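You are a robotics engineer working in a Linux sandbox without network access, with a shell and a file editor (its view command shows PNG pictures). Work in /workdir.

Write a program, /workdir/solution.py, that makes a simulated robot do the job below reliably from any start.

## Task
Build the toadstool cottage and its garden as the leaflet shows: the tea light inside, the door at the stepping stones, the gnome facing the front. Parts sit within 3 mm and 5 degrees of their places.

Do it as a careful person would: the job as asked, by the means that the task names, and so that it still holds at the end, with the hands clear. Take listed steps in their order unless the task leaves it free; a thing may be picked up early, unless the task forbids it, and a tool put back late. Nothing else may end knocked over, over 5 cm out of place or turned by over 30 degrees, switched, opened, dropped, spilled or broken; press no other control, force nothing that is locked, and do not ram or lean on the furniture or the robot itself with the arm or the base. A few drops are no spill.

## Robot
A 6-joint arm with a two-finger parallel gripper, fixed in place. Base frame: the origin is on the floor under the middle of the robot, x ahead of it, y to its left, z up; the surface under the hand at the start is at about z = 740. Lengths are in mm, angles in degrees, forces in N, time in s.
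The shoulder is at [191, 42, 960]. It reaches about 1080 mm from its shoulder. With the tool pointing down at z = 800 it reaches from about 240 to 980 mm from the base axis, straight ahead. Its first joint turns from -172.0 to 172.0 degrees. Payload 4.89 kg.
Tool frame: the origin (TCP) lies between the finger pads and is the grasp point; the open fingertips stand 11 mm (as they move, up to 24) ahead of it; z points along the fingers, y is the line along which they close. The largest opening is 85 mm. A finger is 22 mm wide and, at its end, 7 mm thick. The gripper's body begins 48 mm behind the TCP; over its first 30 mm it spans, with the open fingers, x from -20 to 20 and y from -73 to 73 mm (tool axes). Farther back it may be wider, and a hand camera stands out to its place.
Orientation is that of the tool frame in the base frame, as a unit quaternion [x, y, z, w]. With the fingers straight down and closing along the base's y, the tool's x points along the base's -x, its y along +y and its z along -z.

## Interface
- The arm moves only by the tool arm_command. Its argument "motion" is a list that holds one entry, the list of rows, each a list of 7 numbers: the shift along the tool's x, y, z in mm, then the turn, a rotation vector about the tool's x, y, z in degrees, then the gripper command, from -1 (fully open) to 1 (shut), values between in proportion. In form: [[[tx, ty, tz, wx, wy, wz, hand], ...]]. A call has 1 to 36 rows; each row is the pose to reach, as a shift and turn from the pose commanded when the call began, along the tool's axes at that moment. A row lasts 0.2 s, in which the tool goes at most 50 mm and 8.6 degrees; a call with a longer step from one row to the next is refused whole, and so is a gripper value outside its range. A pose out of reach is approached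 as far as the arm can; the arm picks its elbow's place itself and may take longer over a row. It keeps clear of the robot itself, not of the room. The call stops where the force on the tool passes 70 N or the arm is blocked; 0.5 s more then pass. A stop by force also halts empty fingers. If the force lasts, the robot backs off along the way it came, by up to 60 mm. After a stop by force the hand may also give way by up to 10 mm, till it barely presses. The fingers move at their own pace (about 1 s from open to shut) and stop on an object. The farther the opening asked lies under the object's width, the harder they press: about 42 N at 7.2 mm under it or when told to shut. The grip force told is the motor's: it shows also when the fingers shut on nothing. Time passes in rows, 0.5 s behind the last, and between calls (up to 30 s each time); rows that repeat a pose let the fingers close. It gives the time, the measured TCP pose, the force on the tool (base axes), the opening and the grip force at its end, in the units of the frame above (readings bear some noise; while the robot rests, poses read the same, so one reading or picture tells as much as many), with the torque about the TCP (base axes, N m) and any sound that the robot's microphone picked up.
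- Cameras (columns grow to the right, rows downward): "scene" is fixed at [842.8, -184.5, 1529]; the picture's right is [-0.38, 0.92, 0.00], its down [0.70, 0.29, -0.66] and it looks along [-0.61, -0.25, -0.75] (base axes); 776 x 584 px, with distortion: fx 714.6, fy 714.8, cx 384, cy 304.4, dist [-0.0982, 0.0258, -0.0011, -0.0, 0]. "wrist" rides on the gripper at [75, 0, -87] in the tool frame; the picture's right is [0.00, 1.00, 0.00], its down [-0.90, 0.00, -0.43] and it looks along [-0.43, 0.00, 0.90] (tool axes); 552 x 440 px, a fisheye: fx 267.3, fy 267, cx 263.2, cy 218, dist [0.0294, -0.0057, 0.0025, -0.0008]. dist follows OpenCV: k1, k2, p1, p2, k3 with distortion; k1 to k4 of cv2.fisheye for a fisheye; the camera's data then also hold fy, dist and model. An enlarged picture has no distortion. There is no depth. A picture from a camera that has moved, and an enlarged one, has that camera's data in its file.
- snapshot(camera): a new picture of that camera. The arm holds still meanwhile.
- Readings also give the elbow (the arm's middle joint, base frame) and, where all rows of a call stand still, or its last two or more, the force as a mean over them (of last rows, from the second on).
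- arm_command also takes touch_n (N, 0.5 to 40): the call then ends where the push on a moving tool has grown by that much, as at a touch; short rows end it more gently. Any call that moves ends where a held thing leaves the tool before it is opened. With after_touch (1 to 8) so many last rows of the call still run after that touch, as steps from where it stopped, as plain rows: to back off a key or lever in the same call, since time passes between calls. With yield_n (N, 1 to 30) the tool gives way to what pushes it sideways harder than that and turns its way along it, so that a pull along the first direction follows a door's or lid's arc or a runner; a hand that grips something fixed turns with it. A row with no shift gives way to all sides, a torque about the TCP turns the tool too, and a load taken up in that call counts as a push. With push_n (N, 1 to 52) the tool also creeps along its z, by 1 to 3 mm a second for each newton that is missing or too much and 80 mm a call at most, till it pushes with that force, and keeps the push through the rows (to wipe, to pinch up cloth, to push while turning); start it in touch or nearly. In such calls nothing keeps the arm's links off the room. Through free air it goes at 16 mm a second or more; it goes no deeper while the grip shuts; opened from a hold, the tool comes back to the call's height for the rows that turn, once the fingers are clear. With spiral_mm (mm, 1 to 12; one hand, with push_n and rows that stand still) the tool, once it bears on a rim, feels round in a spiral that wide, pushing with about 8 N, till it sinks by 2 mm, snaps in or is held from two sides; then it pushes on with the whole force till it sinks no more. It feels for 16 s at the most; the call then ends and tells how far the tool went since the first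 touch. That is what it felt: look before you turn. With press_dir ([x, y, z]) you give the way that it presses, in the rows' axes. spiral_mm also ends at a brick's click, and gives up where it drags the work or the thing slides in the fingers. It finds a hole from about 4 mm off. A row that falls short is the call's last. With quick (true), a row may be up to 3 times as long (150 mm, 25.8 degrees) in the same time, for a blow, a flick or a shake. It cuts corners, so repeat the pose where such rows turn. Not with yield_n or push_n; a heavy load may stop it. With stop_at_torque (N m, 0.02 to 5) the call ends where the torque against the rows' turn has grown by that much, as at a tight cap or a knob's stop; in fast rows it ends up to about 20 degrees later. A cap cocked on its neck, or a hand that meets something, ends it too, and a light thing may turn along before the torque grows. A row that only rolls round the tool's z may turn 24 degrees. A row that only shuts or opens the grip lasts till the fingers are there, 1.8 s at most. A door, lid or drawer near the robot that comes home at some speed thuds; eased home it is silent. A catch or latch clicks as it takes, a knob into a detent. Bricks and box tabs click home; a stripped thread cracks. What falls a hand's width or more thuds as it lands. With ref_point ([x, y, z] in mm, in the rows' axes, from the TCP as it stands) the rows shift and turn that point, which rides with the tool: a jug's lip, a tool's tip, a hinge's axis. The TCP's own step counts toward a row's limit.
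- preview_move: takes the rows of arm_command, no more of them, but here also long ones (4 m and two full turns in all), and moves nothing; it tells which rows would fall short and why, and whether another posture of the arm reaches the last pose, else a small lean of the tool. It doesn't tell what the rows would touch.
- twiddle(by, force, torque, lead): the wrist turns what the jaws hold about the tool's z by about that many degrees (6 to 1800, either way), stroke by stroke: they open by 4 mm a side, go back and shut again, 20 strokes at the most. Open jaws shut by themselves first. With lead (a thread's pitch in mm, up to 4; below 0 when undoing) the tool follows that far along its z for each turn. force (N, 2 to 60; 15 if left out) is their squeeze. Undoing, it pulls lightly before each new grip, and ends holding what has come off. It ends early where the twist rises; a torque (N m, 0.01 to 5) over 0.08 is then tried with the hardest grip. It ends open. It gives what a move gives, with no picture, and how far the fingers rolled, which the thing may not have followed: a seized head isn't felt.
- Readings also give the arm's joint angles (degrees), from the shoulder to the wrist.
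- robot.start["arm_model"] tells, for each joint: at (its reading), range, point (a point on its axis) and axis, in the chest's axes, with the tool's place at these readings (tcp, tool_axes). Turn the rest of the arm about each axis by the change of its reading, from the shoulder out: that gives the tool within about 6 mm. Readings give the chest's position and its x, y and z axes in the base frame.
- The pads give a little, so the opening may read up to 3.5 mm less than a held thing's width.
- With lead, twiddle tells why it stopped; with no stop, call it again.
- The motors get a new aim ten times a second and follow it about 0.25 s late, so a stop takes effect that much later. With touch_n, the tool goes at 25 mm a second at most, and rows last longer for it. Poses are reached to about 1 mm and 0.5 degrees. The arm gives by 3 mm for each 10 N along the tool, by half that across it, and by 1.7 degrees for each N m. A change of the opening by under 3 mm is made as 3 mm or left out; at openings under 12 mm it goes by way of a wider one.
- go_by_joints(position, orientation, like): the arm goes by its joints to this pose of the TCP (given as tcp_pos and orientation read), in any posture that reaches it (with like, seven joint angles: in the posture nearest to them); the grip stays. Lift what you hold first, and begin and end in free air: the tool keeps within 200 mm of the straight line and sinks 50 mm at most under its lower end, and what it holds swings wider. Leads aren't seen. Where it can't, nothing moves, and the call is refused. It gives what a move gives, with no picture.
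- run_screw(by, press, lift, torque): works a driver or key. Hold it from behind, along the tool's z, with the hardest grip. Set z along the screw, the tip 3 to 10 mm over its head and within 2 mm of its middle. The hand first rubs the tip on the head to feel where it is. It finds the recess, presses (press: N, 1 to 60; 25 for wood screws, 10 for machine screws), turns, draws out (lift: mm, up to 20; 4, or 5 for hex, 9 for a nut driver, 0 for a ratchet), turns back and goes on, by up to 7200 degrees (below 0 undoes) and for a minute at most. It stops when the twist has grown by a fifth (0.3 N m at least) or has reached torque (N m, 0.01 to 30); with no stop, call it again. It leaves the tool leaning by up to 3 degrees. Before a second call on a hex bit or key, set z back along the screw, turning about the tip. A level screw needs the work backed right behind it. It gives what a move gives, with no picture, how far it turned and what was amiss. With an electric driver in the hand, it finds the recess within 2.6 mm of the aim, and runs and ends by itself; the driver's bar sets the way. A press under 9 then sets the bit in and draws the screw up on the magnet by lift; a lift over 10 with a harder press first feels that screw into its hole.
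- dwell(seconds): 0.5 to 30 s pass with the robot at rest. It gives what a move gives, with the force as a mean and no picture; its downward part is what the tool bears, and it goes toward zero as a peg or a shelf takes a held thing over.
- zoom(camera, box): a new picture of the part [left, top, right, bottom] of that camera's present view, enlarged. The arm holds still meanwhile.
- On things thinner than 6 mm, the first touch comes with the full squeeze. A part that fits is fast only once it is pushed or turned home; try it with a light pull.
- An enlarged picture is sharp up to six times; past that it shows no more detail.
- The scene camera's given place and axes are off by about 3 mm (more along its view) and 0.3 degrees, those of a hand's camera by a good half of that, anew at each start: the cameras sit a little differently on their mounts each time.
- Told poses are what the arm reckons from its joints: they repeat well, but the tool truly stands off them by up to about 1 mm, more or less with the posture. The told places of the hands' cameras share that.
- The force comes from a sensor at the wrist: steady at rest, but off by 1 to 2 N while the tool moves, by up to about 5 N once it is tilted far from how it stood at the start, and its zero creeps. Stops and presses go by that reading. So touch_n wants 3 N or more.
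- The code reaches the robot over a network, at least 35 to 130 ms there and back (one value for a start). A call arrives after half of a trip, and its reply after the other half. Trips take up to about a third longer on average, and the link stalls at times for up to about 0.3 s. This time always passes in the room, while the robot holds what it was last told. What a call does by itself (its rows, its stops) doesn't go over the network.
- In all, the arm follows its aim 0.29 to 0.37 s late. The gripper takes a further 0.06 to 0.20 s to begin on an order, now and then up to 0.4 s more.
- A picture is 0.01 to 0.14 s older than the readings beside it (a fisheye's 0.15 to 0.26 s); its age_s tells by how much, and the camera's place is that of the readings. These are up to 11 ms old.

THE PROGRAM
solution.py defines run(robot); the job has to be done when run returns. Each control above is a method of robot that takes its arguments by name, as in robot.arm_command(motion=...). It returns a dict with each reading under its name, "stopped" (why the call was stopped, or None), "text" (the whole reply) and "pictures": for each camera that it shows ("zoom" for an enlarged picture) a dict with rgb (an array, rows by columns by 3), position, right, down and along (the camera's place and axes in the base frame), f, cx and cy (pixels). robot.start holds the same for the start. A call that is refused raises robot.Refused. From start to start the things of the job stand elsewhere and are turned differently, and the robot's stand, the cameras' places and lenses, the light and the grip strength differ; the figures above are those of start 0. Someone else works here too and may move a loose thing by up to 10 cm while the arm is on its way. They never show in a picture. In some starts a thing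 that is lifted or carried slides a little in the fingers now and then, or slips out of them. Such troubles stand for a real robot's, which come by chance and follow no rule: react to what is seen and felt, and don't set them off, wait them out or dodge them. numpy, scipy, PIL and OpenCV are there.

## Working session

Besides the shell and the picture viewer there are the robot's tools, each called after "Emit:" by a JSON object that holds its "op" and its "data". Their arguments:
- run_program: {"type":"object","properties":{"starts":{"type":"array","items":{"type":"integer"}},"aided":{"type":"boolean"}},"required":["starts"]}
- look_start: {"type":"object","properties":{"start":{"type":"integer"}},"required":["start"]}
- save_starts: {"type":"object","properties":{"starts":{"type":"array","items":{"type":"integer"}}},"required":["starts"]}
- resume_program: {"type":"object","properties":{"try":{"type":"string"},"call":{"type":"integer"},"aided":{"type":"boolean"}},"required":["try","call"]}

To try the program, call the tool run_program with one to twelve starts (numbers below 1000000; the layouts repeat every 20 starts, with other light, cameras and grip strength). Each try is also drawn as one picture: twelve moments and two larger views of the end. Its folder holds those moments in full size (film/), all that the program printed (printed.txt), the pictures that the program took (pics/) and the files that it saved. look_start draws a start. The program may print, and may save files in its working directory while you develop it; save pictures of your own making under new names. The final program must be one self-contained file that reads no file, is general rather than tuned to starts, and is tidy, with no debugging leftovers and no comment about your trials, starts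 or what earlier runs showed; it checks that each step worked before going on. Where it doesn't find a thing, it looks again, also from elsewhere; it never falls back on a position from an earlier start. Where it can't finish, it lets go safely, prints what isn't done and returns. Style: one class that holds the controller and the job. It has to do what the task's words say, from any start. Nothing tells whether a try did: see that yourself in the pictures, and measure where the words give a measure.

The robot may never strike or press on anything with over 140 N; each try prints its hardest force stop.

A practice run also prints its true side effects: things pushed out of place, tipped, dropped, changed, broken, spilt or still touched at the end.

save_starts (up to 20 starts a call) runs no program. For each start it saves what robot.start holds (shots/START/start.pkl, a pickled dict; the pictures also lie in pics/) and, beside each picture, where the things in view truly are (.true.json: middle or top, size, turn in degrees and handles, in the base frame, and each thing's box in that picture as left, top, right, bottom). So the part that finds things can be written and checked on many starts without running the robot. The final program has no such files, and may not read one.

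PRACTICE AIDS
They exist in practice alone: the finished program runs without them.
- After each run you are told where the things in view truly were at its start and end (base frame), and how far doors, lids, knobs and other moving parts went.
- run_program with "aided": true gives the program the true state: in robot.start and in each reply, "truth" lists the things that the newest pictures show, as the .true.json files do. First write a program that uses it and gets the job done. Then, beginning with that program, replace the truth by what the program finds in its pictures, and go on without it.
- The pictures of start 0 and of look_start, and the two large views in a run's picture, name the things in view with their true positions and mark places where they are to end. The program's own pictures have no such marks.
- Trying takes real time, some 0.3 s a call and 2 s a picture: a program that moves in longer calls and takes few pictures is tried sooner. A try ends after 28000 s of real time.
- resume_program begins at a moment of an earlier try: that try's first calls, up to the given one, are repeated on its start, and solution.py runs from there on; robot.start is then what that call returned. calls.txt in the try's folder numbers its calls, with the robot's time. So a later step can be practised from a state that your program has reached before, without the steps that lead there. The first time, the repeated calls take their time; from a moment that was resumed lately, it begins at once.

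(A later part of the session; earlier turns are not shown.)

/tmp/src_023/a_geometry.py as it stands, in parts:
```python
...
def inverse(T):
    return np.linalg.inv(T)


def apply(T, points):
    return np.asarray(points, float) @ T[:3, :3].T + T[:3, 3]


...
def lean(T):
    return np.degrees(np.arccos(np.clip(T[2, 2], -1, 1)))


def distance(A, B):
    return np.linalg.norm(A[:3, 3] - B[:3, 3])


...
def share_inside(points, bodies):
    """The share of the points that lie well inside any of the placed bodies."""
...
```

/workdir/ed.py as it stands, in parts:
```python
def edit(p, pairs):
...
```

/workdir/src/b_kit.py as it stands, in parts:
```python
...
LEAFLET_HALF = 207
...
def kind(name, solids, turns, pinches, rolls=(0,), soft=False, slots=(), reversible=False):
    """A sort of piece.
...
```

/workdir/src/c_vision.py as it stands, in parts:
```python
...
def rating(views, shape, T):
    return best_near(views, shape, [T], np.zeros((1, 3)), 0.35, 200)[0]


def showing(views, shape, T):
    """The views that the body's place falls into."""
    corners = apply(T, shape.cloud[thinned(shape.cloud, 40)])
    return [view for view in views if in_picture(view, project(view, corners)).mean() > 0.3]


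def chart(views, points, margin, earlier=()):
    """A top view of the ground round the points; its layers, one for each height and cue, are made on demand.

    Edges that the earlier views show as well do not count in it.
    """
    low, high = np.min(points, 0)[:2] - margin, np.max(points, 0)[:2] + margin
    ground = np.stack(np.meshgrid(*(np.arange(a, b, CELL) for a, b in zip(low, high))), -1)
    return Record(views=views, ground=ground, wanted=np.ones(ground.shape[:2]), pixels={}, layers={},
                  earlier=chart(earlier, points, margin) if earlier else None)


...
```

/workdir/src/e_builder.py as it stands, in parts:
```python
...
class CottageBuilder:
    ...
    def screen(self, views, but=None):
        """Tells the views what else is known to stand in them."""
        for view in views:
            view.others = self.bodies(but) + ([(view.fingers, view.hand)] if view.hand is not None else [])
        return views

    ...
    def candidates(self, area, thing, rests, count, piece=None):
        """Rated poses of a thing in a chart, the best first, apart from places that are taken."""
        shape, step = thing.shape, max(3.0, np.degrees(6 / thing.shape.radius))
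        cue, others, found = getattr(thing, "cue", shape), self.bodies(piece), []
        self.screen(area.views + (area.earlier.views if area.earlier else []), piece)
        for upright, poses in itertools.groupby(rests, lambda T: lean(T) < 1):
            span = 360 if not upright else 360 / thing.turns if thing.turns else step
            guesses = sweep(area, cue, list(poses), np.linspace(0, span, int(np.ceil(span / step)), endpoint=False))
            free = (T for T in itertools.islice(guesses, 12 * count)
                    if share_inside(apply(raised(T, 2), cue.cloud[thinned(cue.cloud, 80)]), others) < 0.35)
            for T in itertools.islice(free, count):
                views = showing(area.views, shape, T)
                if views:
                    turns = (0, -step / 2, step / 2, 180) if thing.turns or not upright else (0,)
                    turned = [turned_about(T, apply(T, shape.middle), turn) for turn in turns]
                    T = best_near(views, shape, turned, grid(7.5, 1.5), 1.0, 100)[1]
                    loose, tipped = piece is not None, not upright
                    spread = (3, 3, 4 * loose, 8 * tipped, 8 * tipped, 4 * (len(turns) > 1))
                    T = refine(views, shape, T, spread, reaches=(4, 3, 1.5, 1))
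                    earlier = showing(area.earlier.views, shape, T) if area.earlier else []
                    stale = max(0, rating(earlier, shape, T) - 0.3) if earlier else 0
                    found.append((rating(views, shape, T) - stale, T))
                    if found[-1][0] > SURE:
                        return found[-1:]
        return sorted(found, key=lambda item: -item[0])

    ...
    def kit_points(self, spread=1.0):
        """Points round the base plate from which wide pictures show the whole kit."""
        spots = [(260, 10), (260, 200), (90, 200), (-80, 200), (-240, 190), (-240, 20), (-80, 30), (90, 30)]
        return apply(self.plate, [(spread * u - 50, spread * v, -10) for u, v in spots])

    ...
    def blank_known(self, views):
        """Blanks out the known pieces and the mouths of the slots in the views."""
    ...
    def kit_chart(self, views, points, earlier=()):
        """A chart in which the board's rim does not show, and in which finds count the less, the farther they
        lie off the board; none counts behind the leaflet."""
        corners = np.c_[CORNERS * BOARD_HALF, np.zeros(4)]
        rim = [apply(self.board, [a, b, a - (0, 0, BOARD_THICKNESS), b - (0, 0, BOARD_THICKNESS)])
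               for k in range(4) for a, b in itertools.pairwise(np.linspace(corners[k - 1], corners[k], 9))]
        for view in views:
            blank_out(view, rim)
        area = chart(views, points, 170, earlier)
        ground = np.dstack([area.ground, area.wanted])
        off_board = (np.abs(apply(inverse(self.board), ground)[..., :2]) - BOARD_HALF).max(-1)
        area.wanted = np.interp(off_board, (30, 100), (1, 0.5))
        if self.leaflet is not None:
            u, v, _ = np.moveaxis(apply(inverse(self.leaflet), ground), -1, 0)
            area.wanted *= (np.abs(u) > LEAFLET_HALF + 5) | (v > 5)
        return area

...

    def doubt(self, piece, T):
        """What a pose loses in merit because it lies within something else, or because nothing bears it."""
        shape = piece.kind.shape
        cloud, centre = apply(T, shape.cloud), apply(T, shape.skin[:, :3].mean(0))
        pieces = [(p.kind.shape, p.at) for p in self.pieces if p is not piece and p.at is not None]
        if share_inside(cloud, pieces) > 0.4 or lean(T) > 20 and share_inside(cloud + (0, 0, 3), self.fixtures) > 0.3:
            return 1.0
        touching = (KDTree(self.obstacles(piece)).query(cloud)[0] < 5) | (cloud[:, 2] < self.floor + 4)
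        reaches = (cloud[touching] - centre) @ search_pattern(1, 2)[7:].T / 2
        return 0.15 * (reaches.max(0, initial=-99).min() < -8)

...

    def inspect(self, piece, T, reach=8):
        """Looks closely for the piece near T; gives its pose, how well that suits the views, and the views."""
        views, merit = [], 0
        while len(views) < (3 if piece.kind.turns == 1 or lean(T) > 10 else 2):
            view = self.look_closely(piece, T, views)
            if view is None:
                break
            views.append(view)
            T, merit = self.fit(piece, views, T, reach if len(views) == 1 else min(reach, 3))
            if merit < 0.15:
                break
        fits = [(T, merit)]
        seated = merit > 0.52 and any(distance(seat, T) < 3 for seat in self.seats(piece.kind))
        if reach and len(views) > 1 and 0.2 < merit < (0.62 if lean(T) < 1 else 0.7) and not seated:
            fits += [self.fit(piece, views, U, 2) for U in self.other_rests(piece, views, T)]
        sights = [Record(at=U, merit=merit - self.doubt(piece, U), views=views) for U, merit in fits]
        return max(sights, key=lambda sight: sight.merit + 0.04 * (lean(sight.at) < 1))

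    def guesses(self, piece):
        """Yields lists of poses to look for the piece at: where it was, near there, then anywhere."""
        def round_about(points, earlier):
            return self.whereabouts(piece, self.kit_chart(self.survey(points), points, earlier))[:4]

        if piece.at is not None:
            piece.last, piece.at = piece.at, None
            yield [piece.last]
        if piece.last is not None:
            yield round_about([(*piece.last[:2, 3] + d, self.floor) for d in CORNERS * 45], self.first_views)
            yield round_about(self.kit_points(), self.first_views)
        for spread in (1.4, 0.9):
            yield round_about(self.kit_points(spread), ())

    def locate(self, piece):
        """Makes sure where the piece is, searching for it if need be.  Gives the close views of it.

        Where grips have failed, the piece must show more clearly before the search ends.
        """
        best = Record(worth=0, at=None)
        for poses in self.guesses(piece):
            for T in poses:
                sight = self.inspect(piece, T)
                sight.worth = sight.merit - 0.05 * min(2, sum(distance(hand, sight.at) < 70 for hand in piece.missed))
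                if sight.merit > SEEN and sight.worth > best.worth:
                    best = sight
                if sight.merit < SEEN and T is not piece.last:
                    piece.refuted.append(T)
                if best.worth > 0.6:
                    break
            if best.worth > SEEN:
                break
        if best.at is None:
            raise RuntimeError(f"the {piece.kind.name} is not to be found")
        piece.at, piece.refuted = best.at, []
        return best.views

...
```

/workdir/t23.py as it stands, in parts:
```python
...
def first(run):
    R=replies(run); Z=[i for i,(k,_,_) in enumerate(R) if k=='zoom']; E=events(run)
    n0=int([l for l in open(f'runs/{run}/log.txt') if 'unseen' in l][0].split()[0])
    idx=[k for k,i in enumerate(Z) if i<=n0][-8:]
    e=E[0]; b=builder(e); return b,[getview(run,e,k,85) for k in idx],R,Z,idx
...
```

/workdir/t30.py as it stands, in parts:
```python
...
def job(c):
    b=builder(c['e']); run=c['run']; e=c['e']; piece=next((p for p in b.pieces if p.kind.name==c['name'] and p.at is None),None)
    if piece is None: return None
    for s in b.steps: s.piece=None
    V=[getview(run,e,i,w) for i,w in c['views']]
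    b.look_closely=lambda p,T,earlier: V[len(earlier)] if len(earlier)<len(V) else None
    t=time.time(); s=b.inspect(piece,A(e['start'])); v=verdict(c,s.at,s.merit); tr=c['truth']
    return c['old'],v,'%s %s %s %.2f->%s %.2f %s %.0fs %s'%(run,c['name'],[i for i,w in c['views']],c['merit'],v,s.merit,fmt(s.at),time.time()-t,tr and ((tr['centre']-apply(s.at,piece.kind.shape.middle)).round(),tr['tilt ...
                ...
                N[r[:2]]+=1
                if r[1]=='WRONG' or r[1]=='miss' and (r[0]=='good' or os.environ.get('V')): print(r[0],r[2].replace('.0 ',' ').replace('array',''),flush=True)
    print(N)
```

```bash
cd /workdir && kill -- -$(cat /tmp/bash_jobs.1000/aeca62768d3a/pid) 2>/dev/null; cat > /tmp/e4.py <<'EOF'
from ed import edit
edit('e_builder.py',[
(("    def doubt(self","        touching = "),'''    def behind_leaflet(self, points):
        if self.leaflet is None:
            return np.zeros(np.shape(points)[:-1], bool)
        u, v, _ = np.moveaxis(apply(inverse(self.leaflet), points), -1, 0)
        return (np.abs(u) < LEAFLET_HALF + 5) & (v < 5)

    def doubt(self, piece, T):
        """What a pose loses in merit because it lies within something else, or because nothing bears it."""
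        shape = piece.kind.shape
        cloud, centre = apply(T, shape.cloud), apply(T, shape.skin[:, :3].mean(0))
        pieces = [(p.kind.shape, p.at) for p in self.pieces if p is not piece and p.at is not None]
        sunk = lean(T) > 20 and share_inside(cloud + (0, 0, 3), self.fixtures) > 0.3
        if sunk or share_inside(cloud, pieces) > 0.4 or self.behind_leaflet(centre):
            return 1.0
'''),
("""        area.wanted = np.interp(off_board, (30, 100), (1, 0.5))
        if self.leaflet is not None:
            u, v, _ = np.moveaxis(apply(inverse(self.leaflet), ground), -1, 0)
            area.wanted *= (np.abs(u) > LEAFLET_HALF + 5) | (v > 5)
""","""        area.wanted = np.interp(off_board, (30, 100), (1, 0.5)) * ~self.behind_leaflet(ground)
"""),
("""                    earlier = showing(area.earlier.views, shape, T) if area.earlier else []
                    stale = max(0, rating(earlier, shape, T) - 0.3) if earlier else 0
                    found.append((rating(views, shape, T) - stale, T))
""","""                    found.append((rating(views, shape, T) - staleness(earlier, shape, T), T))
"""),
("""        self.screen(area.views + (area.earlier.views if area.earlier else []), piece)
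""","""        earlier = area.earlier.views if area.earlier else []
        self.screen(area.views + earlier, piece)
"""),
("def inspect(self, piece, T, reach=8):","def inspect(self, piece, T, reach=8, earlier=()):"),
("""        sights = [Record(at=U, merit=merit - self.doubt(piece, U), views=views) for U, merit in fits]
        return max(sights, key=lambda sight: sight.merit + 0.04 * (lean(sight.at) < 1))
""","""        sights = [Record(at=U, merit=merit - self.doubt(piece, U) - staleness(earlier, piece.kind.shape, U), views=views)
                  for U, merit in fits]
        return max(sights, key=lambda sight: sight.merit + 0.04 * (lean(sight.at) < 1) + 0.02 * (sight.at is T))
"""),
('''        """Yields lists of poses to look for the piece at: where it was, near there, then anywhere."""''',
'''        """Yields lists of poses to look for the piece at: where it was, near there, then anywhere.

        With each list come the earlier views, if any, in which the piece cannot have been at those poses.
        """'''),
("points, earlier))[:4]","points, earlier))[:4], earlier"),
("            yield [piece.last]\n","            yield [piece.last], ()\n"),
("""        for poses in self.guesses(piece):
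            for T in poses:
                sight = self.inspect(piece, T)""","""        for poses, earlier in self.guesses(piece):
            for T in poses:
                sight = self.inspect(piece, T, earlier=earlier)"""),
])
edit('c_vision.py',[("def chart(views",'''def staleness(earlier, shape, T):
    """How much of a find's merit the earlier views show as well, from before the body came to be there."""
    views = showing(earlier, shape, T)
    return max(0.0, rating(views, shape, T) - 0.3) if views else 0.0


def chart(views''')])
edit('/workdir/t30.py',[("t=time.time(); s=b.inspect(piece,A(e['start']));","""b0,F,_,_,_=first(run); b0.kit_chart(F,b0.kit_points()); b0.blank_known(F); b.screen(F,piece)
    near=any(p.kind.name==c['name'] and p.at is not None and distance(p.at,A(e['start']))<3 for p in b0.pieces) or c['name']=='smoke puff'
    t=time.time(); s=b.inspect(piece,A(e['start']),earlier=() if near else F);"""),
("if r[1]=='WRONG' or r[1]=='miss' and (r[0]=='good' or os.environ.get('V')): print","if os.environ.get('V') or r[1]=='WRONG' or r[1]=='miss' and r[0]=='good': print")])
EOF
python /tmp/e4.py; (V=1 python t30.py . '(WRONG|miss|none) 024' > /tmp/o1.txt 2>&1; V=1 python t30.py . 'good 02[14]' > /tmp/o2.txt 2>&1 ) & sleep 570; wc -l /tmp/o1.txt
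```

```text
70 /tmp/o1.txt
```

```bash
cd /workdir; wc -l /tmp/o1.txt /tmp/o2.txt; tail -1 /tmp/o1.txt; tail -1 /tmp/o2.txt; cat t30.py
```

```text
  74 /tmp/o1.txt
  74 total
none 024_start90 ceiling frame [215, 216, 217] 0.42->WRONG 0.48 (101.5 -483.3 746.6|74.4 0 0.0) 18s None
"""replay recorded inspections; t30.py pattern runs"""
from t23 import *
import glob, pickle
from multiprocessing import Pool
def cases(run):
    E=events(run); zt=[r.get('truth') for n,k,r in replies(run) if n=='zoom']; out=[]; cur=None
    if not any(zt): return out
    for e in E:
        if e['ev']!='fit': continue
        if len(e['views'])==1: cur=dict(run=run,e=e,views=e['views'],merit=e['merit'],res=e['result']); out.append(cur)
        elif cur and e['reach']>0 and e['views'][:-1]==cur['views']: cur.update(views=e['views'],merit=e['merit'],res=e['result'])
    out=[c for c in out if c['e']['reach']>0 and len(c['views'])>1]
    for c in out:
        name=c['e']['kind']; c['name']=name; k=K[name]; aim=apply(A(c['e']['start']),k.shape.middle)
        P=[(n,None if T is None else A(T)) for n,T in c['e']['pieces']]
        if not any(n==name and T is None for n,T in P):
            j=min((j for j,(n,T) in enumerate(P) if n==name),key=lambda j:np.linalg.norm(apply(P[j][1],k.shape.middle)-aim)); P[j]=(name,None); c['e']['pieces'][j][1]=None
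        L=[t for i,w in c['views'] for t in zt[i] or [] if all(x in t['name'] for x in name.split()) and 'centre' in t]
        L=[t for t in L if not any(n==name and T is not None and np.linalg.norm(apply(T,k.shape.middle)-t['centre'])<8 for n,T in P)]
        if name in('fence','gnome') and c['merit']>.56: L=[dict(centre=apply(A(c['res']),k.shape.middle),tilt=round(lean(A(c['res']))))]
        t=min(L,key=lambda t:np.linalg.norm(t['centre']-aim)) if L else None
        c['truth']=t if t and np.linalg.norm(t['centre']-aim)<60 else None
        c['old']=verdict(c,A(c['res']),c['merit'])
    return out
def verdict(c,T,m):
    t=c['truth']; k=K[c['name']]
    ok=t and np.linalg.norm(t['centre']-apply(T,k.shape.middle))<4.5 and min(abs(t['tilt']-lean(T)),abs(180-t['tilt']-lean(T)) if c['name']=='ceiling frame' else 99)<8
    return ('good' if ok else 'WRONG') if m>SEEN else ('miss' if t else 'none')
def job(c):
    b=builder(c['e']); run=c['run']; e=c['e']; piece=next((p for p in b.pieces if p.kind.name==c['name'] and p.at is None),None)
    if piece is None: return None
    for s in b.steps: s.piece=None
    V=[getview(run,e,i,w) for i,w in c['views']]
    b.look_closely=lambda p,T,earlier: V[len(earlier)] if len(earlier)<len(V) else None
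    b0,F,_,_,_=first(run); b0.kit_chart(F,b0.kit_points()); b0.blank_known(F); b.screen(F,piece)
    near=any(p.kind.name==c['name'] and p.at is not None and distance(p.at,A(e['start']))<3 for p in b0.pieces) or c['name']=='smoke puff'
    t=time.time(); s=b.inspect(piece,A(e['start']),earlier=() if near else F); v=verdict(c,s.at,s.merit); tr=c['truth']
    return c['old'],v,'%s %s %s %.2f->%s %.2f %s %.0fs %s'%(run,c['name'],[i for i,w in c['views']],c['merit'],v,s.merit,fmt(s.at),time.time()-t,tr and ((tr['centre']-apply(s.at,piece.kind.shape.middle)).round(),tr['tilt']))
if __name__=='__main__':
    if not os.path.exists('/tmp/cases.pkl'):
        pickle.dump([c for r in sorted(glob.glob('runs/02[0-9]_*')) if os.path.exists(r+'/events.txt') and os.path.getsize(r+'/events.txt') for c in cases(os.path.basename(r))],open('/tmp/cases.pkl','wb'))
    C=pickle.load(open('/tmp/cases.pkl','rb'))
    from collections import Counter
    print(Counter(c['old'] for c in C))
    C=[c for c in C if re.search(sys.argv[1],c['name']) and re.search(sys.argv[2],c['old']+' '+c['run'])]; C=C[::int(sys.argv[3]) if len(sys.argv)>3 else 1]
    N=Counter()
    with Pool(2) as P:
        for r in P.imap(job,C):
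            if r:
                N[r[:2]]+=1
                if os.environ.get('V') or r[1]=='WRONG' or r[1]=='miss' and r[0]=='good': print(r[0],r[2].replace('.0 ',' ').replace('array',''),flush=True)
    print(N)wc: /tmp/o2.txt: No such file or directory
tail: cannot open '/tmp/o2.txt' for reading: No such file or directory
```

```bash
cd /workdir; cut -c1-200 /tmp/o1.txt
```

```text
Counter({'good': 665, 'WRONG': 111, 'none': 79, 'miss': 21})
miss 024_start82 window wall [130, 131, 132] 0.22->good 0.74 (115.9 -569.5 748.8|89.2 -0.6 90.1) 7s (([ 1., -0.,  1.]), 90)
WRONG 024_start82 window wall [144, 145, 146] 0.62->none 0.32 (494.8 -657.2 821.5|-10.4 0 -178.2) 25s None
WRONG 024_start82 window wall [155, 156, 157] 0.61->none 0.31 (484.2 -658.3 816.1|20 -21.6 167.7) 23s None
none 024_start82 window wall [166, 167, 168] 0.38->none -0.57 (492.8 -659.5 742.7|1 -1.1 2.2) 24s None
none 024_start82 window wall [173, 174] 0.38->none 0.38 (342 -816.7 804.3|-0.6 4.3 170.0) 20s None
none 024_start82 window wall [175, 176, 177] 0.31->none 0.35 (365.8 -812.3 813.4|-1.1 1.5 168.0) 23s None
none 024_start82 smoke puff [245, 246, 247] 0.28->none 0.12 (241.5 -429.7 757.0|93.9 -39.8 -92.7) 2s None
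none 024_start82 smoke puff [248, 249, 250] 0.33->none 0.21 (158.4 -428.7 772.0|9.3 -42.7 164.6) 17s None
none 024_start82 smoke puff [252, 253, 254] 0.43->none 0.20 (195.3 -431 741.7|76.4 -38.7 91.8) 6s None
WRONG 024_start82 smoke puff [264, 265, 266] 0.49->good 0.64 (559.4 -612.6 746.3|149 0 0.0) 12s (([ 1.,  0., -0.]), 0)
WRONG 024_start82 smoke puff [270, 271, 272] 0.55->good 0.64 (559.5 -612.7 746.3|143.3 0 0.0) 11s (([ 1.,  0., -0.]), 0)
miss 024_start82 smoke puff [300, 301, 302] 0.16->miss -0.00 (554.2 -617.2 750.5|-22.9 -0.3 -21.2) 1s (([-18.,  -8., -14.]), 90)
miss 024_start82 smoke puff [345, 346, 347] 0.43->good 0.63 (558.3 -615.9 754.5|93 24.2 -88.9) 13s (([1., 0., 0.]), 90)
WRONG 024_start82 fence [454, 455] 0.54->WRONG 0.58 (302.3 -496 750.6|0.2 0.5 0.7) 2s None
WRONG 024_start82 fence [470, 471] 0.51->WRONG 0.51 (380.5 -495.7 750.6|0.2 0.1 0.6) 10s None
miss 024_start85 post [35, 36, 37] 0.44->good 0.55 (398.3 -486.3 755.9|-96.6 89.5 -99.3) 20s (([3., 0., 0.]), 90)
none 024_start85 post [38, 39, 40] 0.34->none -0.49 (477 -537.4 759.0|98.8 70.7 98.3) 23s None
WRONG 024_start85 post [41, 42, 43] 0.57->good 0.60 (398.3 -486.3 756.1|-47.4 89.6 -50.4) 12s (([ 3.,  0., -0.]), 90)
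none 024_start85 window wall [170, 171] 0.14->none 0.14 (300.1 -356.1 808.9|-179.2 28.1 -173.8) 2s None
miss 024_start85 window wall [172, 173, 174] 0.22->good 0.72 (239.4 -472.4 749.2|-179.9 1 90.0) 7s (([-0.,  0.,  1.]), 90)
WRONG 024_start85 window wall [202, 203] 0.56->none -0.45 (545.5 -612 749.9|-179.7 0 0.0) 2s None
WRONG 024_start85 window wall [212, 213] 0.53->none -0.46 (544.9 -611.9 749.9|-179.8 0 0.0) 2s None
WRONG 024_start85 window wall [222, 223] 0.52->none -0.48 (545.1 -611.8 749.9|-179.9 0 0.0) 2s None
WRONG 024_start85 window wall [232, 233] 0.56->none -0.42 (545 -611.8 749.9|-180 0 0.0) 2s None
WRONG 024_start85 window wall [242, 243] 0.54->none -0.45 (545 -611.8 749.9|-179.9 0 0.0) 2s None
WRONG 024_start85 window wall [252, 253] 0.57->none -0.43 (545 -611.7 749.9|-180 0 0.0) 2s None
WRONG 024_start85 window wall [262, 263] 0.55->none -0.44 (545 -611.8 749.9|-179.9 0 0.0) 2s None
WRONG 024_start85 window wall [272, 273] 0.57->none -0.43 (544.8 -611.9 749.9|180 0 0.0) 2s None
WRONG 024_start85 window wall [282, 283] 0.54->none -0.48 (545 -612 749.9|-179.9 0 0.0) 2s None
WRONG 024_start85 window wall [292, 293] 0.53->none -0.47 (544.9 -611.9 749.9|-179.7 0 0.0) 2s None
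WRONG 024_start85 fence [470, 471] 0.51->WRONG 0.51 (353.7 -446.7 749.9|0.1 0 0.0) 9s None
WRONG 024_start88 post [23, 24] 0.54->WRONG 0.60 (423.6 -617.6 746.3|6.7 0 0.0) 8s (([ 0., -0., 19.]), 0)
WRONG 024_start88 post [25, 26] 0.65->none -0.35 (489.1 -524.1 749.3|89.8 0 0.0) 2s None
WRONG 024_start88 post [27, 28] 0.63->none -0.37 (489.2 -524.2 746.3|179.7 0 0.0) 1s None
WRONG 024_start88 post [30, 31] 0.72->none -0.28 (489 -524.1 749.3|-179.5 0 0.0) 1s None
WRONG 024_start88 post [48, 49] 0.73->none -0.27 (489.2 -524.4 749.3|-179.4 0 0.0) 1s None
WRONG 024_start88 post [58, 59] 0.67->none -0.33 (489.1 -524.4 749.3|-179.9 0 0.0) 1s None
WRONG 024_start88 post [68, 69] 0.65->none -0.34 (489.2 -524.2 749.3|-179.6 0 0.0) 1s None
WRONG 024_start88 post [78, 79] 0.57->none -0.43 (489.2 -524.4 749.3|-179.9 0 0.0) 2s None
WRONG 024_start88 post [88, 89] 0.69->none -0.29 (489.2 -524.2 749.3|-179.7 0 0.0) 1s None
WRONG 024_start88 post [98, 99] 0.66->none -0.34 (489.1 -524.3 749.3|-179.7 0 0.0) 1s None
WRONG 024_start88 post [108, 109] 0.64->none -0.35 (489.3 -524.4 749.3|-179.9 0 0.0) 1s None
WRONG 024_start88 post [118, 119] 0.65->none -0.35 (488.9 -524.2 746.3|179.6 0 0.0) 1s None
WRONG 024_start88 post [129, 130] 0.54->none -0.45 (489.4 -524.2 749.3|179.5 0 0.0) 2s None
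miss 024_start88 window wall [175, 176, 177] 0.36->miss 0.40 (516.8 -620.9 747.2|0.5 -1.8 -2.7) 25s (([ -1., -16.,   6.]), 44)
miss 024_start88 window wall [178, 179] 0.30->miss -0.44 (542.7 -612.2 749.9|0.2 2 -4.7) 2s (([-29., -25.,   3.]), 44)
WRONG 024_start88 window wall [180, 181, 182] 0.46->WRONG 0.51 (529.2 -624.7 743.9|-177 12.9 10.7) 25s (([ -7., -16.,  10.]), 44)
none 024_start88 window wall [183, 184, 185] 0.28->none 0.28 (447.3 -779.7 744.6|176 -9.7 23.5) 22s None
WRONG 024_start88 window wall [202, 203, 204] 0.54->WRONG 0.54 (515 -613.3 808.9|-0.2 -0.5 141.8) 23s (([-0., -2.,  1.]), 44)
WRONG 024_start88 window wall [213, 214, 215] 0.60->WRONG 0.60 (514.5 -612.9 808.6|0.7 0 136.7) 31s (([ 0., -0., -0.]), 44)
none 024_start88 roof [283, 284, 285] 0.41->WRONG 0.51 (367.8 -662.4 863.1|-5.7 11.6 175.1) 79s None
none 024_start88 roof [286, 287, 288] 0.25->none 0.36 (369.2 -649.5 849.1|-127.8 66.4 -173.7) 90s None
none 024_start88 roof [289, 290, 291] 0.16->none 0.16 (392.3 -667.7 831.6|-71.9 -16.7 158.9) 15s None
miss 024_start88 roof [292, 293, 294] 0.25->miss 0.42 (359.4 -750.9 819.8|-95.6 54.7 170.4) 96s (([  2., -39.,  21.]), 68)
miss 024_start88 roof [326, 327, 328] 0.20->miss 0.19 (311.6 -781.7 813.9|-128.9 27.9 140.4) 15s (([56., -3., 31.]), 68)
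WRONG 024_start88 roof [330, 331, 332] 0.46->WRONG 0.46 (353.4 -720.3 810.7|0.9 10.6 73.3) 85s (([ 2., -4., -1.]), 68)
WRONG 024_start88 fence [449, 450] 0.50->WRONG 0.50 (353.1 -446.4 750.9|0.2 -0.1 0.5) 13s None
none 024_start90 ceiling frame [135, 136, 137] 0.41->none 0.40 (436.2 -460 843.4|153.2 49.4 56.1) 25s None
miss 024_start90 ceiling frame [138, 139, 140] 0.27->good 0.82 (246.6 -612.7 839.0|-2 9.9 -0.6) 23s (([-0., -0.,  0.]), 10)
miss 024_start90 ceiling frame [141, 142, 143] 0.32->good 0.83 (246.3 -612.9 838.8|-2 10.3 -0.5) 24s (([-0., -0.,  0.]), 10)
miss 024_start90 ceiling frame [144, 145, 146] 0.45->good 0.81 (246.5 -612.7 838.7|-2 10.2 -0.3) 23s (([-0., -0.,  0.]), 10)
WRONG 024_start90 ceiling frame [155, 156, 157] 0.51->none 0.44 (-30.6 -395.7 736.8|0.3 0.3 0.2) 17s None
WRONG 024_start90 ceiling frame [159, 160] 0.51->WRONG 0.52 (49.7 -445.8 793.6|179.4 70.7 -0.8) 9s None
none 024_start90 ceiling frame [161, 162, 163] 0.36->none 0.38 (19.2 -475.1 806.6|0.5 85.5 0.4) 14s None
none 024_start90 ceiling frame [172, 173, 174] 0.31->WRONG 0.49 (309.9 -293.9 793.1|-104.9 69.9 -7.0) 20s None
none 024_start90 ceiling frame [179, 180, 181] 0.44->none 0.33 (365.4 -440.3 798.4|156 41.4 56.0) 19s None
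none 024_start90 ceiling frame [183, 184, 185] 0.33->none 0.33 (372.8 -341.8 811.2|5.8 -39.4 90.1) 24s None
none 024_start90 ceiling frame [186, 187, 188] 0.34->none 0.44 (376.3 -356.9 790.6|92 86.4 1.8) 24s None
none 024_start90 ceiling frame [197, 198] 0.42->none 0.45 (8 -456.9 795.6|55.5 75 54.3) 12s None
none 024_start90 ceiling frame [199, 200, 201] 0.35->none 0.44 (18.8 -450.1 788.4|-171.5 82.1 -172.5) 16s None
none 024_start90 ceiling frame [202, 203] 0.42->none 0.42 (-19.5 -453.1 772.8|-89.8 0 73.7) 11s None
WRONG 024_start90 ceiling frame [204, 205, 206] 0.45->none 0.39 (73.2 -400.5 746.6|0.2 0 0.0) 18s None
none 024_start90 ceiling frame [215, 216, 217] 0.42->WRONG 0.48 (101.5 -483.3 746.6|74.4 0 0.0) 18s None
```

```bash
cd /workdir; ps aux | grep -v grep | grep t30 | head; cat /tmp/bash_jobs.1000/aeca62768d3a/stdout | tail -5 | cut -c1-200; cat src/e_builder.py | sed -n 1,330p
```

```text
WRONG 024_start88 fence [449, 450] 0.50->WRONG 0.51 (353.1 -446.4 750.9|-179.8 0.1 -0.5) 15s None
WRONG 024_start90 ceiling frame [159, 160] 0.51->WRONG 0.52 (49.7 -445.8 793.6|179.4 70.7 -0.8) 10s None
WRONG 024_start90 ceiling frame [222, 223] 0.47->WRONG 0.54 (3.5 -441.4 795.5|-44 86.9 -44.2) 11s None
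WRONG 024_start90 ceiling frame [224, 225] 0.57->WRONG 0.57 (-12.3 -453.3 784.2|-90.3 4.1 83.3) 11s None
WRONG 024_start90 ceiling frame [239, 240] 0.48->WRONG 0.51 (17.6 -494.1 797.0|61.4 73.7 60.2) 12s None


# -------------------------------------------------------------------------------------------- the job

SEEN = 0.45
SURE = 0.68
TRIES = 10
CORNERS = np.array([(1, 1), (1, -1), (-1, -1), (-1, 1)])


class CottageBuilder:
    """Controls the arm and builds the cottage.  A step that goes wrong raises RuntimeError."""

    def __init__(self, robot):
        self.robot = robot
        self.note(robot.start)
        self.opening = OPEN
        self.lens = robot.start["pictures"]["wrist"]
        self.mount = inverse(self.hand) @ camera_pose(self.lens)
        self.mount_error = np.eye(4)
        self.told_offset = np.zeros(3)
        self.cast = np.array([0, 0, 4.4])
        self.kinds = make_kinds()
        self.steps = make_steps()
        self.plate_shape = body(plate_solids())
        self.plate = self.board = self.leaflet = None
        self.floor = TABLE_HEIGHT + BOARD_THICKNESS
        self.fixtures = []
        self.slots = []
        self.first_views = []
        self.pieces = [Record(kind=self.kinds[step.name], at=None, last=None, missed=[], refuted=[], put_off=False)
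                       for step in self.steps]
        self.held = None
        self.plate_in_doubt = False

    def run(self):
        try:
            self.find_plate()
            self.find_kit()
            for step in self.steps:
                self.carry_out(step)
        except (RuntimeError, self.robot.Refused) as trouble:
            print("Stopped:", trouble)
        self.withdraw()
        missing = [step.name for step in self.steps if step.piece is None]
        print("Not done: " + ", ".join(missing) if missing else "The cottage and its garden are built.")

    # ---- the arm

    def note(self, reading):
        self.reading = reading
        tool = np.eye(4)
        tool[:3, :3] = Rotation.from_quat(reading["orientation"]).as_matrix()
        tool[:3, 3] = reading["tcp_pos"]
        self.hand = tool @ TOOL

    def rows(self, path):
        """The poses as rows of a command; the turns run on past half a circle without a jump."""
        rows, turn = [], np.zeros(3)
        for T in path:
            step = inverse(self.hand @ TOOL) @ T @ TOOL
            short = Rotation.from_matrix(step[:3, :3]).as_rotvec(degrees=True)
            turn = min(short, short - 360 * unit(short), key=lambda v: np.linalg.norm(v - turn))
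            rows.append([*step[:3, 3].tolist(), *turn.tolist(), 1 - 2 * self.opening / OPEN])
        return [rows]

    def follow(self, path, **options):
        """Runs through the poses; tells whether the arm went all the way without a stop."""
        while path:
            count = next((k for k, T in enumerate(path) if k == 36 or angle_between(self.hand, T) > 165), len(path))
            self.note(self.robot.arm_command(motion=self.rows(path[:count]), **options))
            if self.held and self.reading["width"] < self.held.width - 2.5:
                self.note_slip()
            if self.reading["stopped"] or distance(self.hand, path[count - 1]) > 6:
                return False
            path = path[count:]
        return True

    def note_slip(self):
        """The fingers have closed further: they hold nothing now, or a thinner part of the piece."""
        self.note(self.robot.dwell(seconds=1))
        piece = self.held.piece
        piece.last = self.hand
        self.held.width = self.reading["width"]
        if self.held.width < 4:
            self.held = None
        raise RuntimeError(f"the {piece.kind.name} slipped in the fingers")

    def move(self, goal):
        for _ in range(3):
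            if self.follow(between(self.hand, goal, 30 if self.held else 42)):
                return
            if self.reading["stopped"] and "left the tool" not in self.reading["stopped"]:
                break
        raise RuntimeError("the arm did not get through")

    def settle(self, goal):
        """Takes out the last fraction of a millimetre that the joints' friction leaves."""
        self.move(goal)
        for _ in range(4):
            error = goal[:3, 3] - self.hand[:3, 3]
            if np.linalg.norm(error[:2]) < 0.25:
                break
            self.follow([shifted(self.hand, 0.7 * error)] * 2)

    def feel_down(self, level, force, slow=()):
        """Lowers the TCP to that level or to a touch, slowly near the levels given; tells if nothing touched."""
        heights = [self.hand[2, 3]]
        while heights[-1] > level:
            near = any(abs(heights[-1] - z) < 4.5 for z in slow)
            heights.append(max(level, heights[-1] - (1 if near else 3)))
        free = self.follow([raised(self.hand, z - heights[0]) for z in heights[1:]], touch_n=force)
        pressed = self.hand[2, 3] - level
        if not self.reading["stopped"] and pressed > 1.5:
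            self.follow([raised(self.hand, pressed)])
            return False
        return free

    def set_fingers(self, opening):
        if opening != self.opening:
            self.opening = opening
            self.follow([self.hand] * 3)

    def in_reach(self, *poses):
        path = through(poses, 60, 30)
        path = [path[k] for k in thinned(path, 36)]
        if max(abs(wrist_turn(T)) for T in poses[1:]) > WRIST_RANGE:
            return False
        try:
            return "every row is in reach" in self.robot.preview_move(motion=self.rows(path))["text"]
        except self.robot.Refused:
            return False

    def outline(self):
        """Boxes round the hand and what it holds."""
        if not self.held:
            return np.vstack([hand_boxes(self.opening), hand_boxes(self.reading["width"])])
        cloud = apply(self.held.pose, self.held.piece.kind.shape.cloud)
        return np.vstack([hand_boxes(self.held.width), [np.c_[cloud.min(0), cloud.max(0)]]])

    def route(self, goal, *beyond):
        """Corners of a clear way to the goal (up, across, down), or None.

        Near the limits of the arm's reach the way up or down slants toward the middle of its range.
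        """
        boxes, cloud, ends = self.outline(), self.obstacles(), (self.hand, goal)
        height = max(T[2, 3] for T in ends)
        if np.linalg.norm((goal - self.hand)[:2, 3]) > 40:
            height = max(height, *(self.floor + 95 + T[2, 3] - lowest(boxes, T) for T in ends))
        ways = [unit(T[:2, 3]) * np.sign(600 - np.hypot(*T[:2, 3])) for T in ends]
        for asides in sorted(itertools.product((0, 40, 110), repeat=2), key=sum):
            for level in height + np.arange(0, 240, 20):
                tops = [shifted(T, (*aside * way, level - T[2, 3])) for T, aside, way in zip(ends, asides, ways)]
                if gap(cloud, boxes, through(tops, 20, 12)) > 11:
                    clear = all(gap(cloud, boxes, between(T, top, 12)) > min(11, 0.8 * gap(cloud, boxes, [T]))
                                for T, top, aside in zip(ends, tops, asides) if aside)
                    if clear and self.in_reach(self.hand, *tops, goal, *beyond):
                        return [*tops, goal]
                    break
        return None

    def travel(self, goal, way=None):
        way = way or self.route(goal)
        if way is None:
            raise RuntimeError("there is no clear way for the hand")
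        for corner in way:
            if distance(self.hand, corner) > 2 or angle_between(self.hand, corner) > 1:
                self.move(corner)

    # ---- what is known of the table

    def built(self):
        return [step.piece for step in self.steps if step.piece]

    def loose(self):
        return [p for p in self.pieces if all(p is not q for q in self.built())]

    def bodies(self, but=None):
        """All known things with their poses, apart from one piece, or from the base plate and what it bears."""
        left_out = self.built() if but is self.plate_shape else [but]
        pieces = [(p.kind.shape, p.at) for p in self.pieces if p.at is not None and all(p is not q for q in left_out)]
        return [(shape, T) for shape, T in self.fixtures if shape is not but] + pieces

    def obstacles(self, but=None):
        return np.vstack([np.zeros((1, 3)), *(apply(T, shape.cloud) for shape, T in self.bodies(but))])

    def level_under(self, point):
        """The height of the table, board, plate or rack under a point."""
        levels = [self.floor - BOARD_THICKNESS]
        for shape, T in self.fixtures:
            top = T[2, 3] + shape.cloud[:, 2].max()
            if share_inside(np.array([[*point[:2], top - 1]]), [(shape, T)]):
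                levels.append(top)
        return max(levels)

    def seats(self, kind):
        """The slots and places in which a piece of that kind can stand."""
        places = [self.plate @ step.place for step in self.steps if step.name == kind.name]
        return places + [T for name, T in self.slots if name == kind.name or name in kind.slots]

    def stances(self, kind, T, eye):
        """The upright poses that a piece may really have which the eye sees near T."""
        for seat in self.seats(kind):
            if distance(seat, T) < 25 and kind.turns > 1 and kind.slots:
                yield min(alike(kind, seat), key=lambda U: angle_between(U, T))
            elif distance(seat, T) < 25:
                yield pose(*seat[:3, 3], heading(T))
        sight = apply(T, kind.shape.middle) - eye
        for level in {self.level_under(T[:3, 3] + shift) for shift in grid(14, 14)}:
            if abs(level - T[2, 3]) < 25:
                middle = eye + sight * (level + kind.shape.middle[2] - eye[2]) / sight[2]
                yield pose(*middle[:2], level, heading(T)) @ pose(*-kind.shape.middle[:2])

    def free_spots(self, piece):
        """Poses on the board, well apart, with much room round them and well within the arm's reach."""
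        cloud = self.obstacles(piece)
        spots = apply(self.board, grid(240, 20))
        room = KDTree(cloud[cloud[:, 2] > self.floor + 2, :2]).query(spots[:, :2])[0]
        worth = np.minimum(room, 100) - np.abs(np.hypot(*spots[:, :2].T) - 620) / 6
        best = []
        for k in np.argsort(-worth):
            if room[k] > piece.kind.shape.radius + 8 and all(np.linalg.norm(spots[k] - s) > 60 for s in best):
                best.append(spots[k])
        return [pose(*spot) for spot in best[:3]]

    # ---- the camera

    def photograph(self, point, radius):
        """An enlarged picture of what lies within the radius of a point."""
        local = apply(inverse(self.hand @ self.mount), point)
        half = radius * self.lens["f"] / np.linalg.norm(local)
        middle = through_lens(self.lens, local)
        height, width = self.lens["rgb"].shape[:2]
        part = np.clip([*(middle - half), *(middle + half)], 0, [width, height] * 2).astype(int).tolist()
        picture = self.robot.zoom(camera="wrist", box=part)["pictures"]["zoom"]
        told = shifted(camera_pose(picture), -self.told_offset)
        view = make_view(picture, told @ self.mount_error, self.cast)
        view.hand = told @ inverse(self.mount)
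        view.fingers = body([solid(box(*b), "dark", 12) for b in hand_boxes(self.reading["width"])[1:]])
        return view

    def viewpoint(self, point, yaw, slant, span, pitch=0):
        """The hand's pose from which the camera sees the point that far off, at that slant to the fingers."""
        sight = span * np.array([np.sin(np.radians(slant)), 0, -np.cos(np.radians(slant))])
        return pose(*point, yaw, pitch) @ pose(*(-sight - self.mount[:3, 3]))

    def look_from(self, viewpoints, point, radius):
        """A picture from the first of the viewpoints that the hand can get to, or None."""
        self.opening = OPEN
        cloud, boxes = self.obstacles(), hand_boxes(OPEN)
        for T in viewpoints:
            if abs(wrist_turn(T)) < WRIST_RANGE and gap(cloud, boxes, [T]) > 14 and self.in_reach(self.hand, T):
                way = self.route(T)
                if way:
                    self.travel(T, way)
                    self.follow([self.hand])
                    return self.photograph(point, radius)
        return None

    def survey(self, points):
        """Wide pictures of the ground round each point."""
        views = []
        for point in points:
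            yaw = neutral_yaw(point)
            choices = [self.viewpoint(point, yaw + turn, 12, 290, pitch)
                       for pitch in (0, 15, 30) for turn in (0, -70, 70, -140, 140)]
            views.append(self.look_from(choices, point, 125))
        return [view for view in views if view]

    def look_closely(self, piece, T, earlier):
        """A picture from the side that shows most of the piece, other than the sides of earlier views."""
        shape, others = piece.kind.shape, self.bodies(piece)
        point, choices = apply(T, shape.middle), []
        for yaw, (slant, pitch) in itertools.product(range(0, 360, 30), ((24, 0), (41, 0), (15, 25))):
            hand = self.viewpoint(point, yaw, slant, 170 + shape.radius, pitch)
            eye = (hand @ self.mount)[:3, 3]
            ease = 1 - abs(wrist_turn(hand) - wrist_turn(self.hand)) / 600 - pitch / 60
            fresh = all(unit(eye - point) @ unit(view.camera[:3, 3] - point) < 0.88 for view in earlier)
            choices.append(Record(hand=hand, shown=len(visible_edges(shape, T, eye, others)), ease=ease * fresh))
        least = 0.35 * max(choice.shown for choice in choices) * bool(earlier)
        choices.sort(key=lambda choice: -choice.shown * choice.ease)
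        return self.look_from([c.hand for c in choices if c.ease and c.shown > least], point, shape.radius + 14)

    def screen(self, views, but=None):
        """Tells the views what else is known to stand in them."""
        for view in views:
            view.others = self.bodies(but) + ([(view.fingers, view.hand)] if view.hand is not None else [])
        return views

    # ---- finding things

    def candidates(self, area, thing, rests, count, piece=None):
        """Rated poses of a thing in a chart, the best first, apart from places that are taken."""
        shape, step = thing.shape, max(3.0, np.degrees(6 / thing.shape.radius))
        cue, others, found = getattr(thing, "cue", shape), self.bodies(piece), []
        earlier = area.earlier.views if area.earlier else []
        self.screen(area.views + earlier, piece)
        for upright, poses in itertools.groupby(rests, lambda T: lean(T) < 1):
            span = 360 if not upright else 360 / thing.turns if thing.turns else step
            guesses = sweep(area, cue, list(poses), np.linspace(0, span, int(np.ceil(span / step)), endpoint=False))
            free = (T for T in itertools.islice(guesses, 12 * count)
                    if share_inside(apply(raised(T, 2), cue.cloud[thinned(cue.cloud, 80)]), others) < 0.35)
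            for T in itertools.islice(free, count):
                views = showing(area.views, shape, T)
                if views:
                    turns = (0, -step / 2, step / 2, 180) if thing.turns or not upright else (0,)
                    turned = [turned_about(T, apply(T, shape.middle), turn) for turn in turns]
                    T = best_near(views, shape, turned, grid(7.5, 1.5), 1.0, 100)[1]
                    loose, tipped = piece is not None, not upright
                    spread = (3, 3, 4 * loose, 8 * tipped, 8 * tipped, 4 * (len(turns) > 1))
                    T = refine(views, shape, T, spread, reaches=(4, 3, 1.5, 1))
                    found.append((rating(views, shape, T) - staleness(earlier, shape, T), T))
                    if found[-1][0] > SURE:
                        return found[-1:]
        return sorted(found, key=lambda item: -item[0])

    def find_fixture(self, area, thing, level):
        found = self.candidates(area, thing, [pose(z=level)], 6)
        return found[0][1] if found and found[0][0] > 0.4 else None

    def find_square(self, views, shape, guesses):
        """The pose of a large thing that stands square to the plate, near one of the guesses, or None."""
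        merit, T = best_near(self.screen(views), shape, guesses, grid(120, 4), 2.5, 150)
        return refine(views, shape, T, (4, 4, 0, 0, 0, 0.5), reaches=(5, 3, 2)) if merit > 0.15 else None

    def find_plate(self):
        """Finds the base plate, feels its height and calibrates the hand's camera on its holes."""
        level = self.floor + PLATE_THICKNESS
        picture = self.robot.start["pictures"]["scene"]
        scene = make_view(picture, camera_pose(picture))
```

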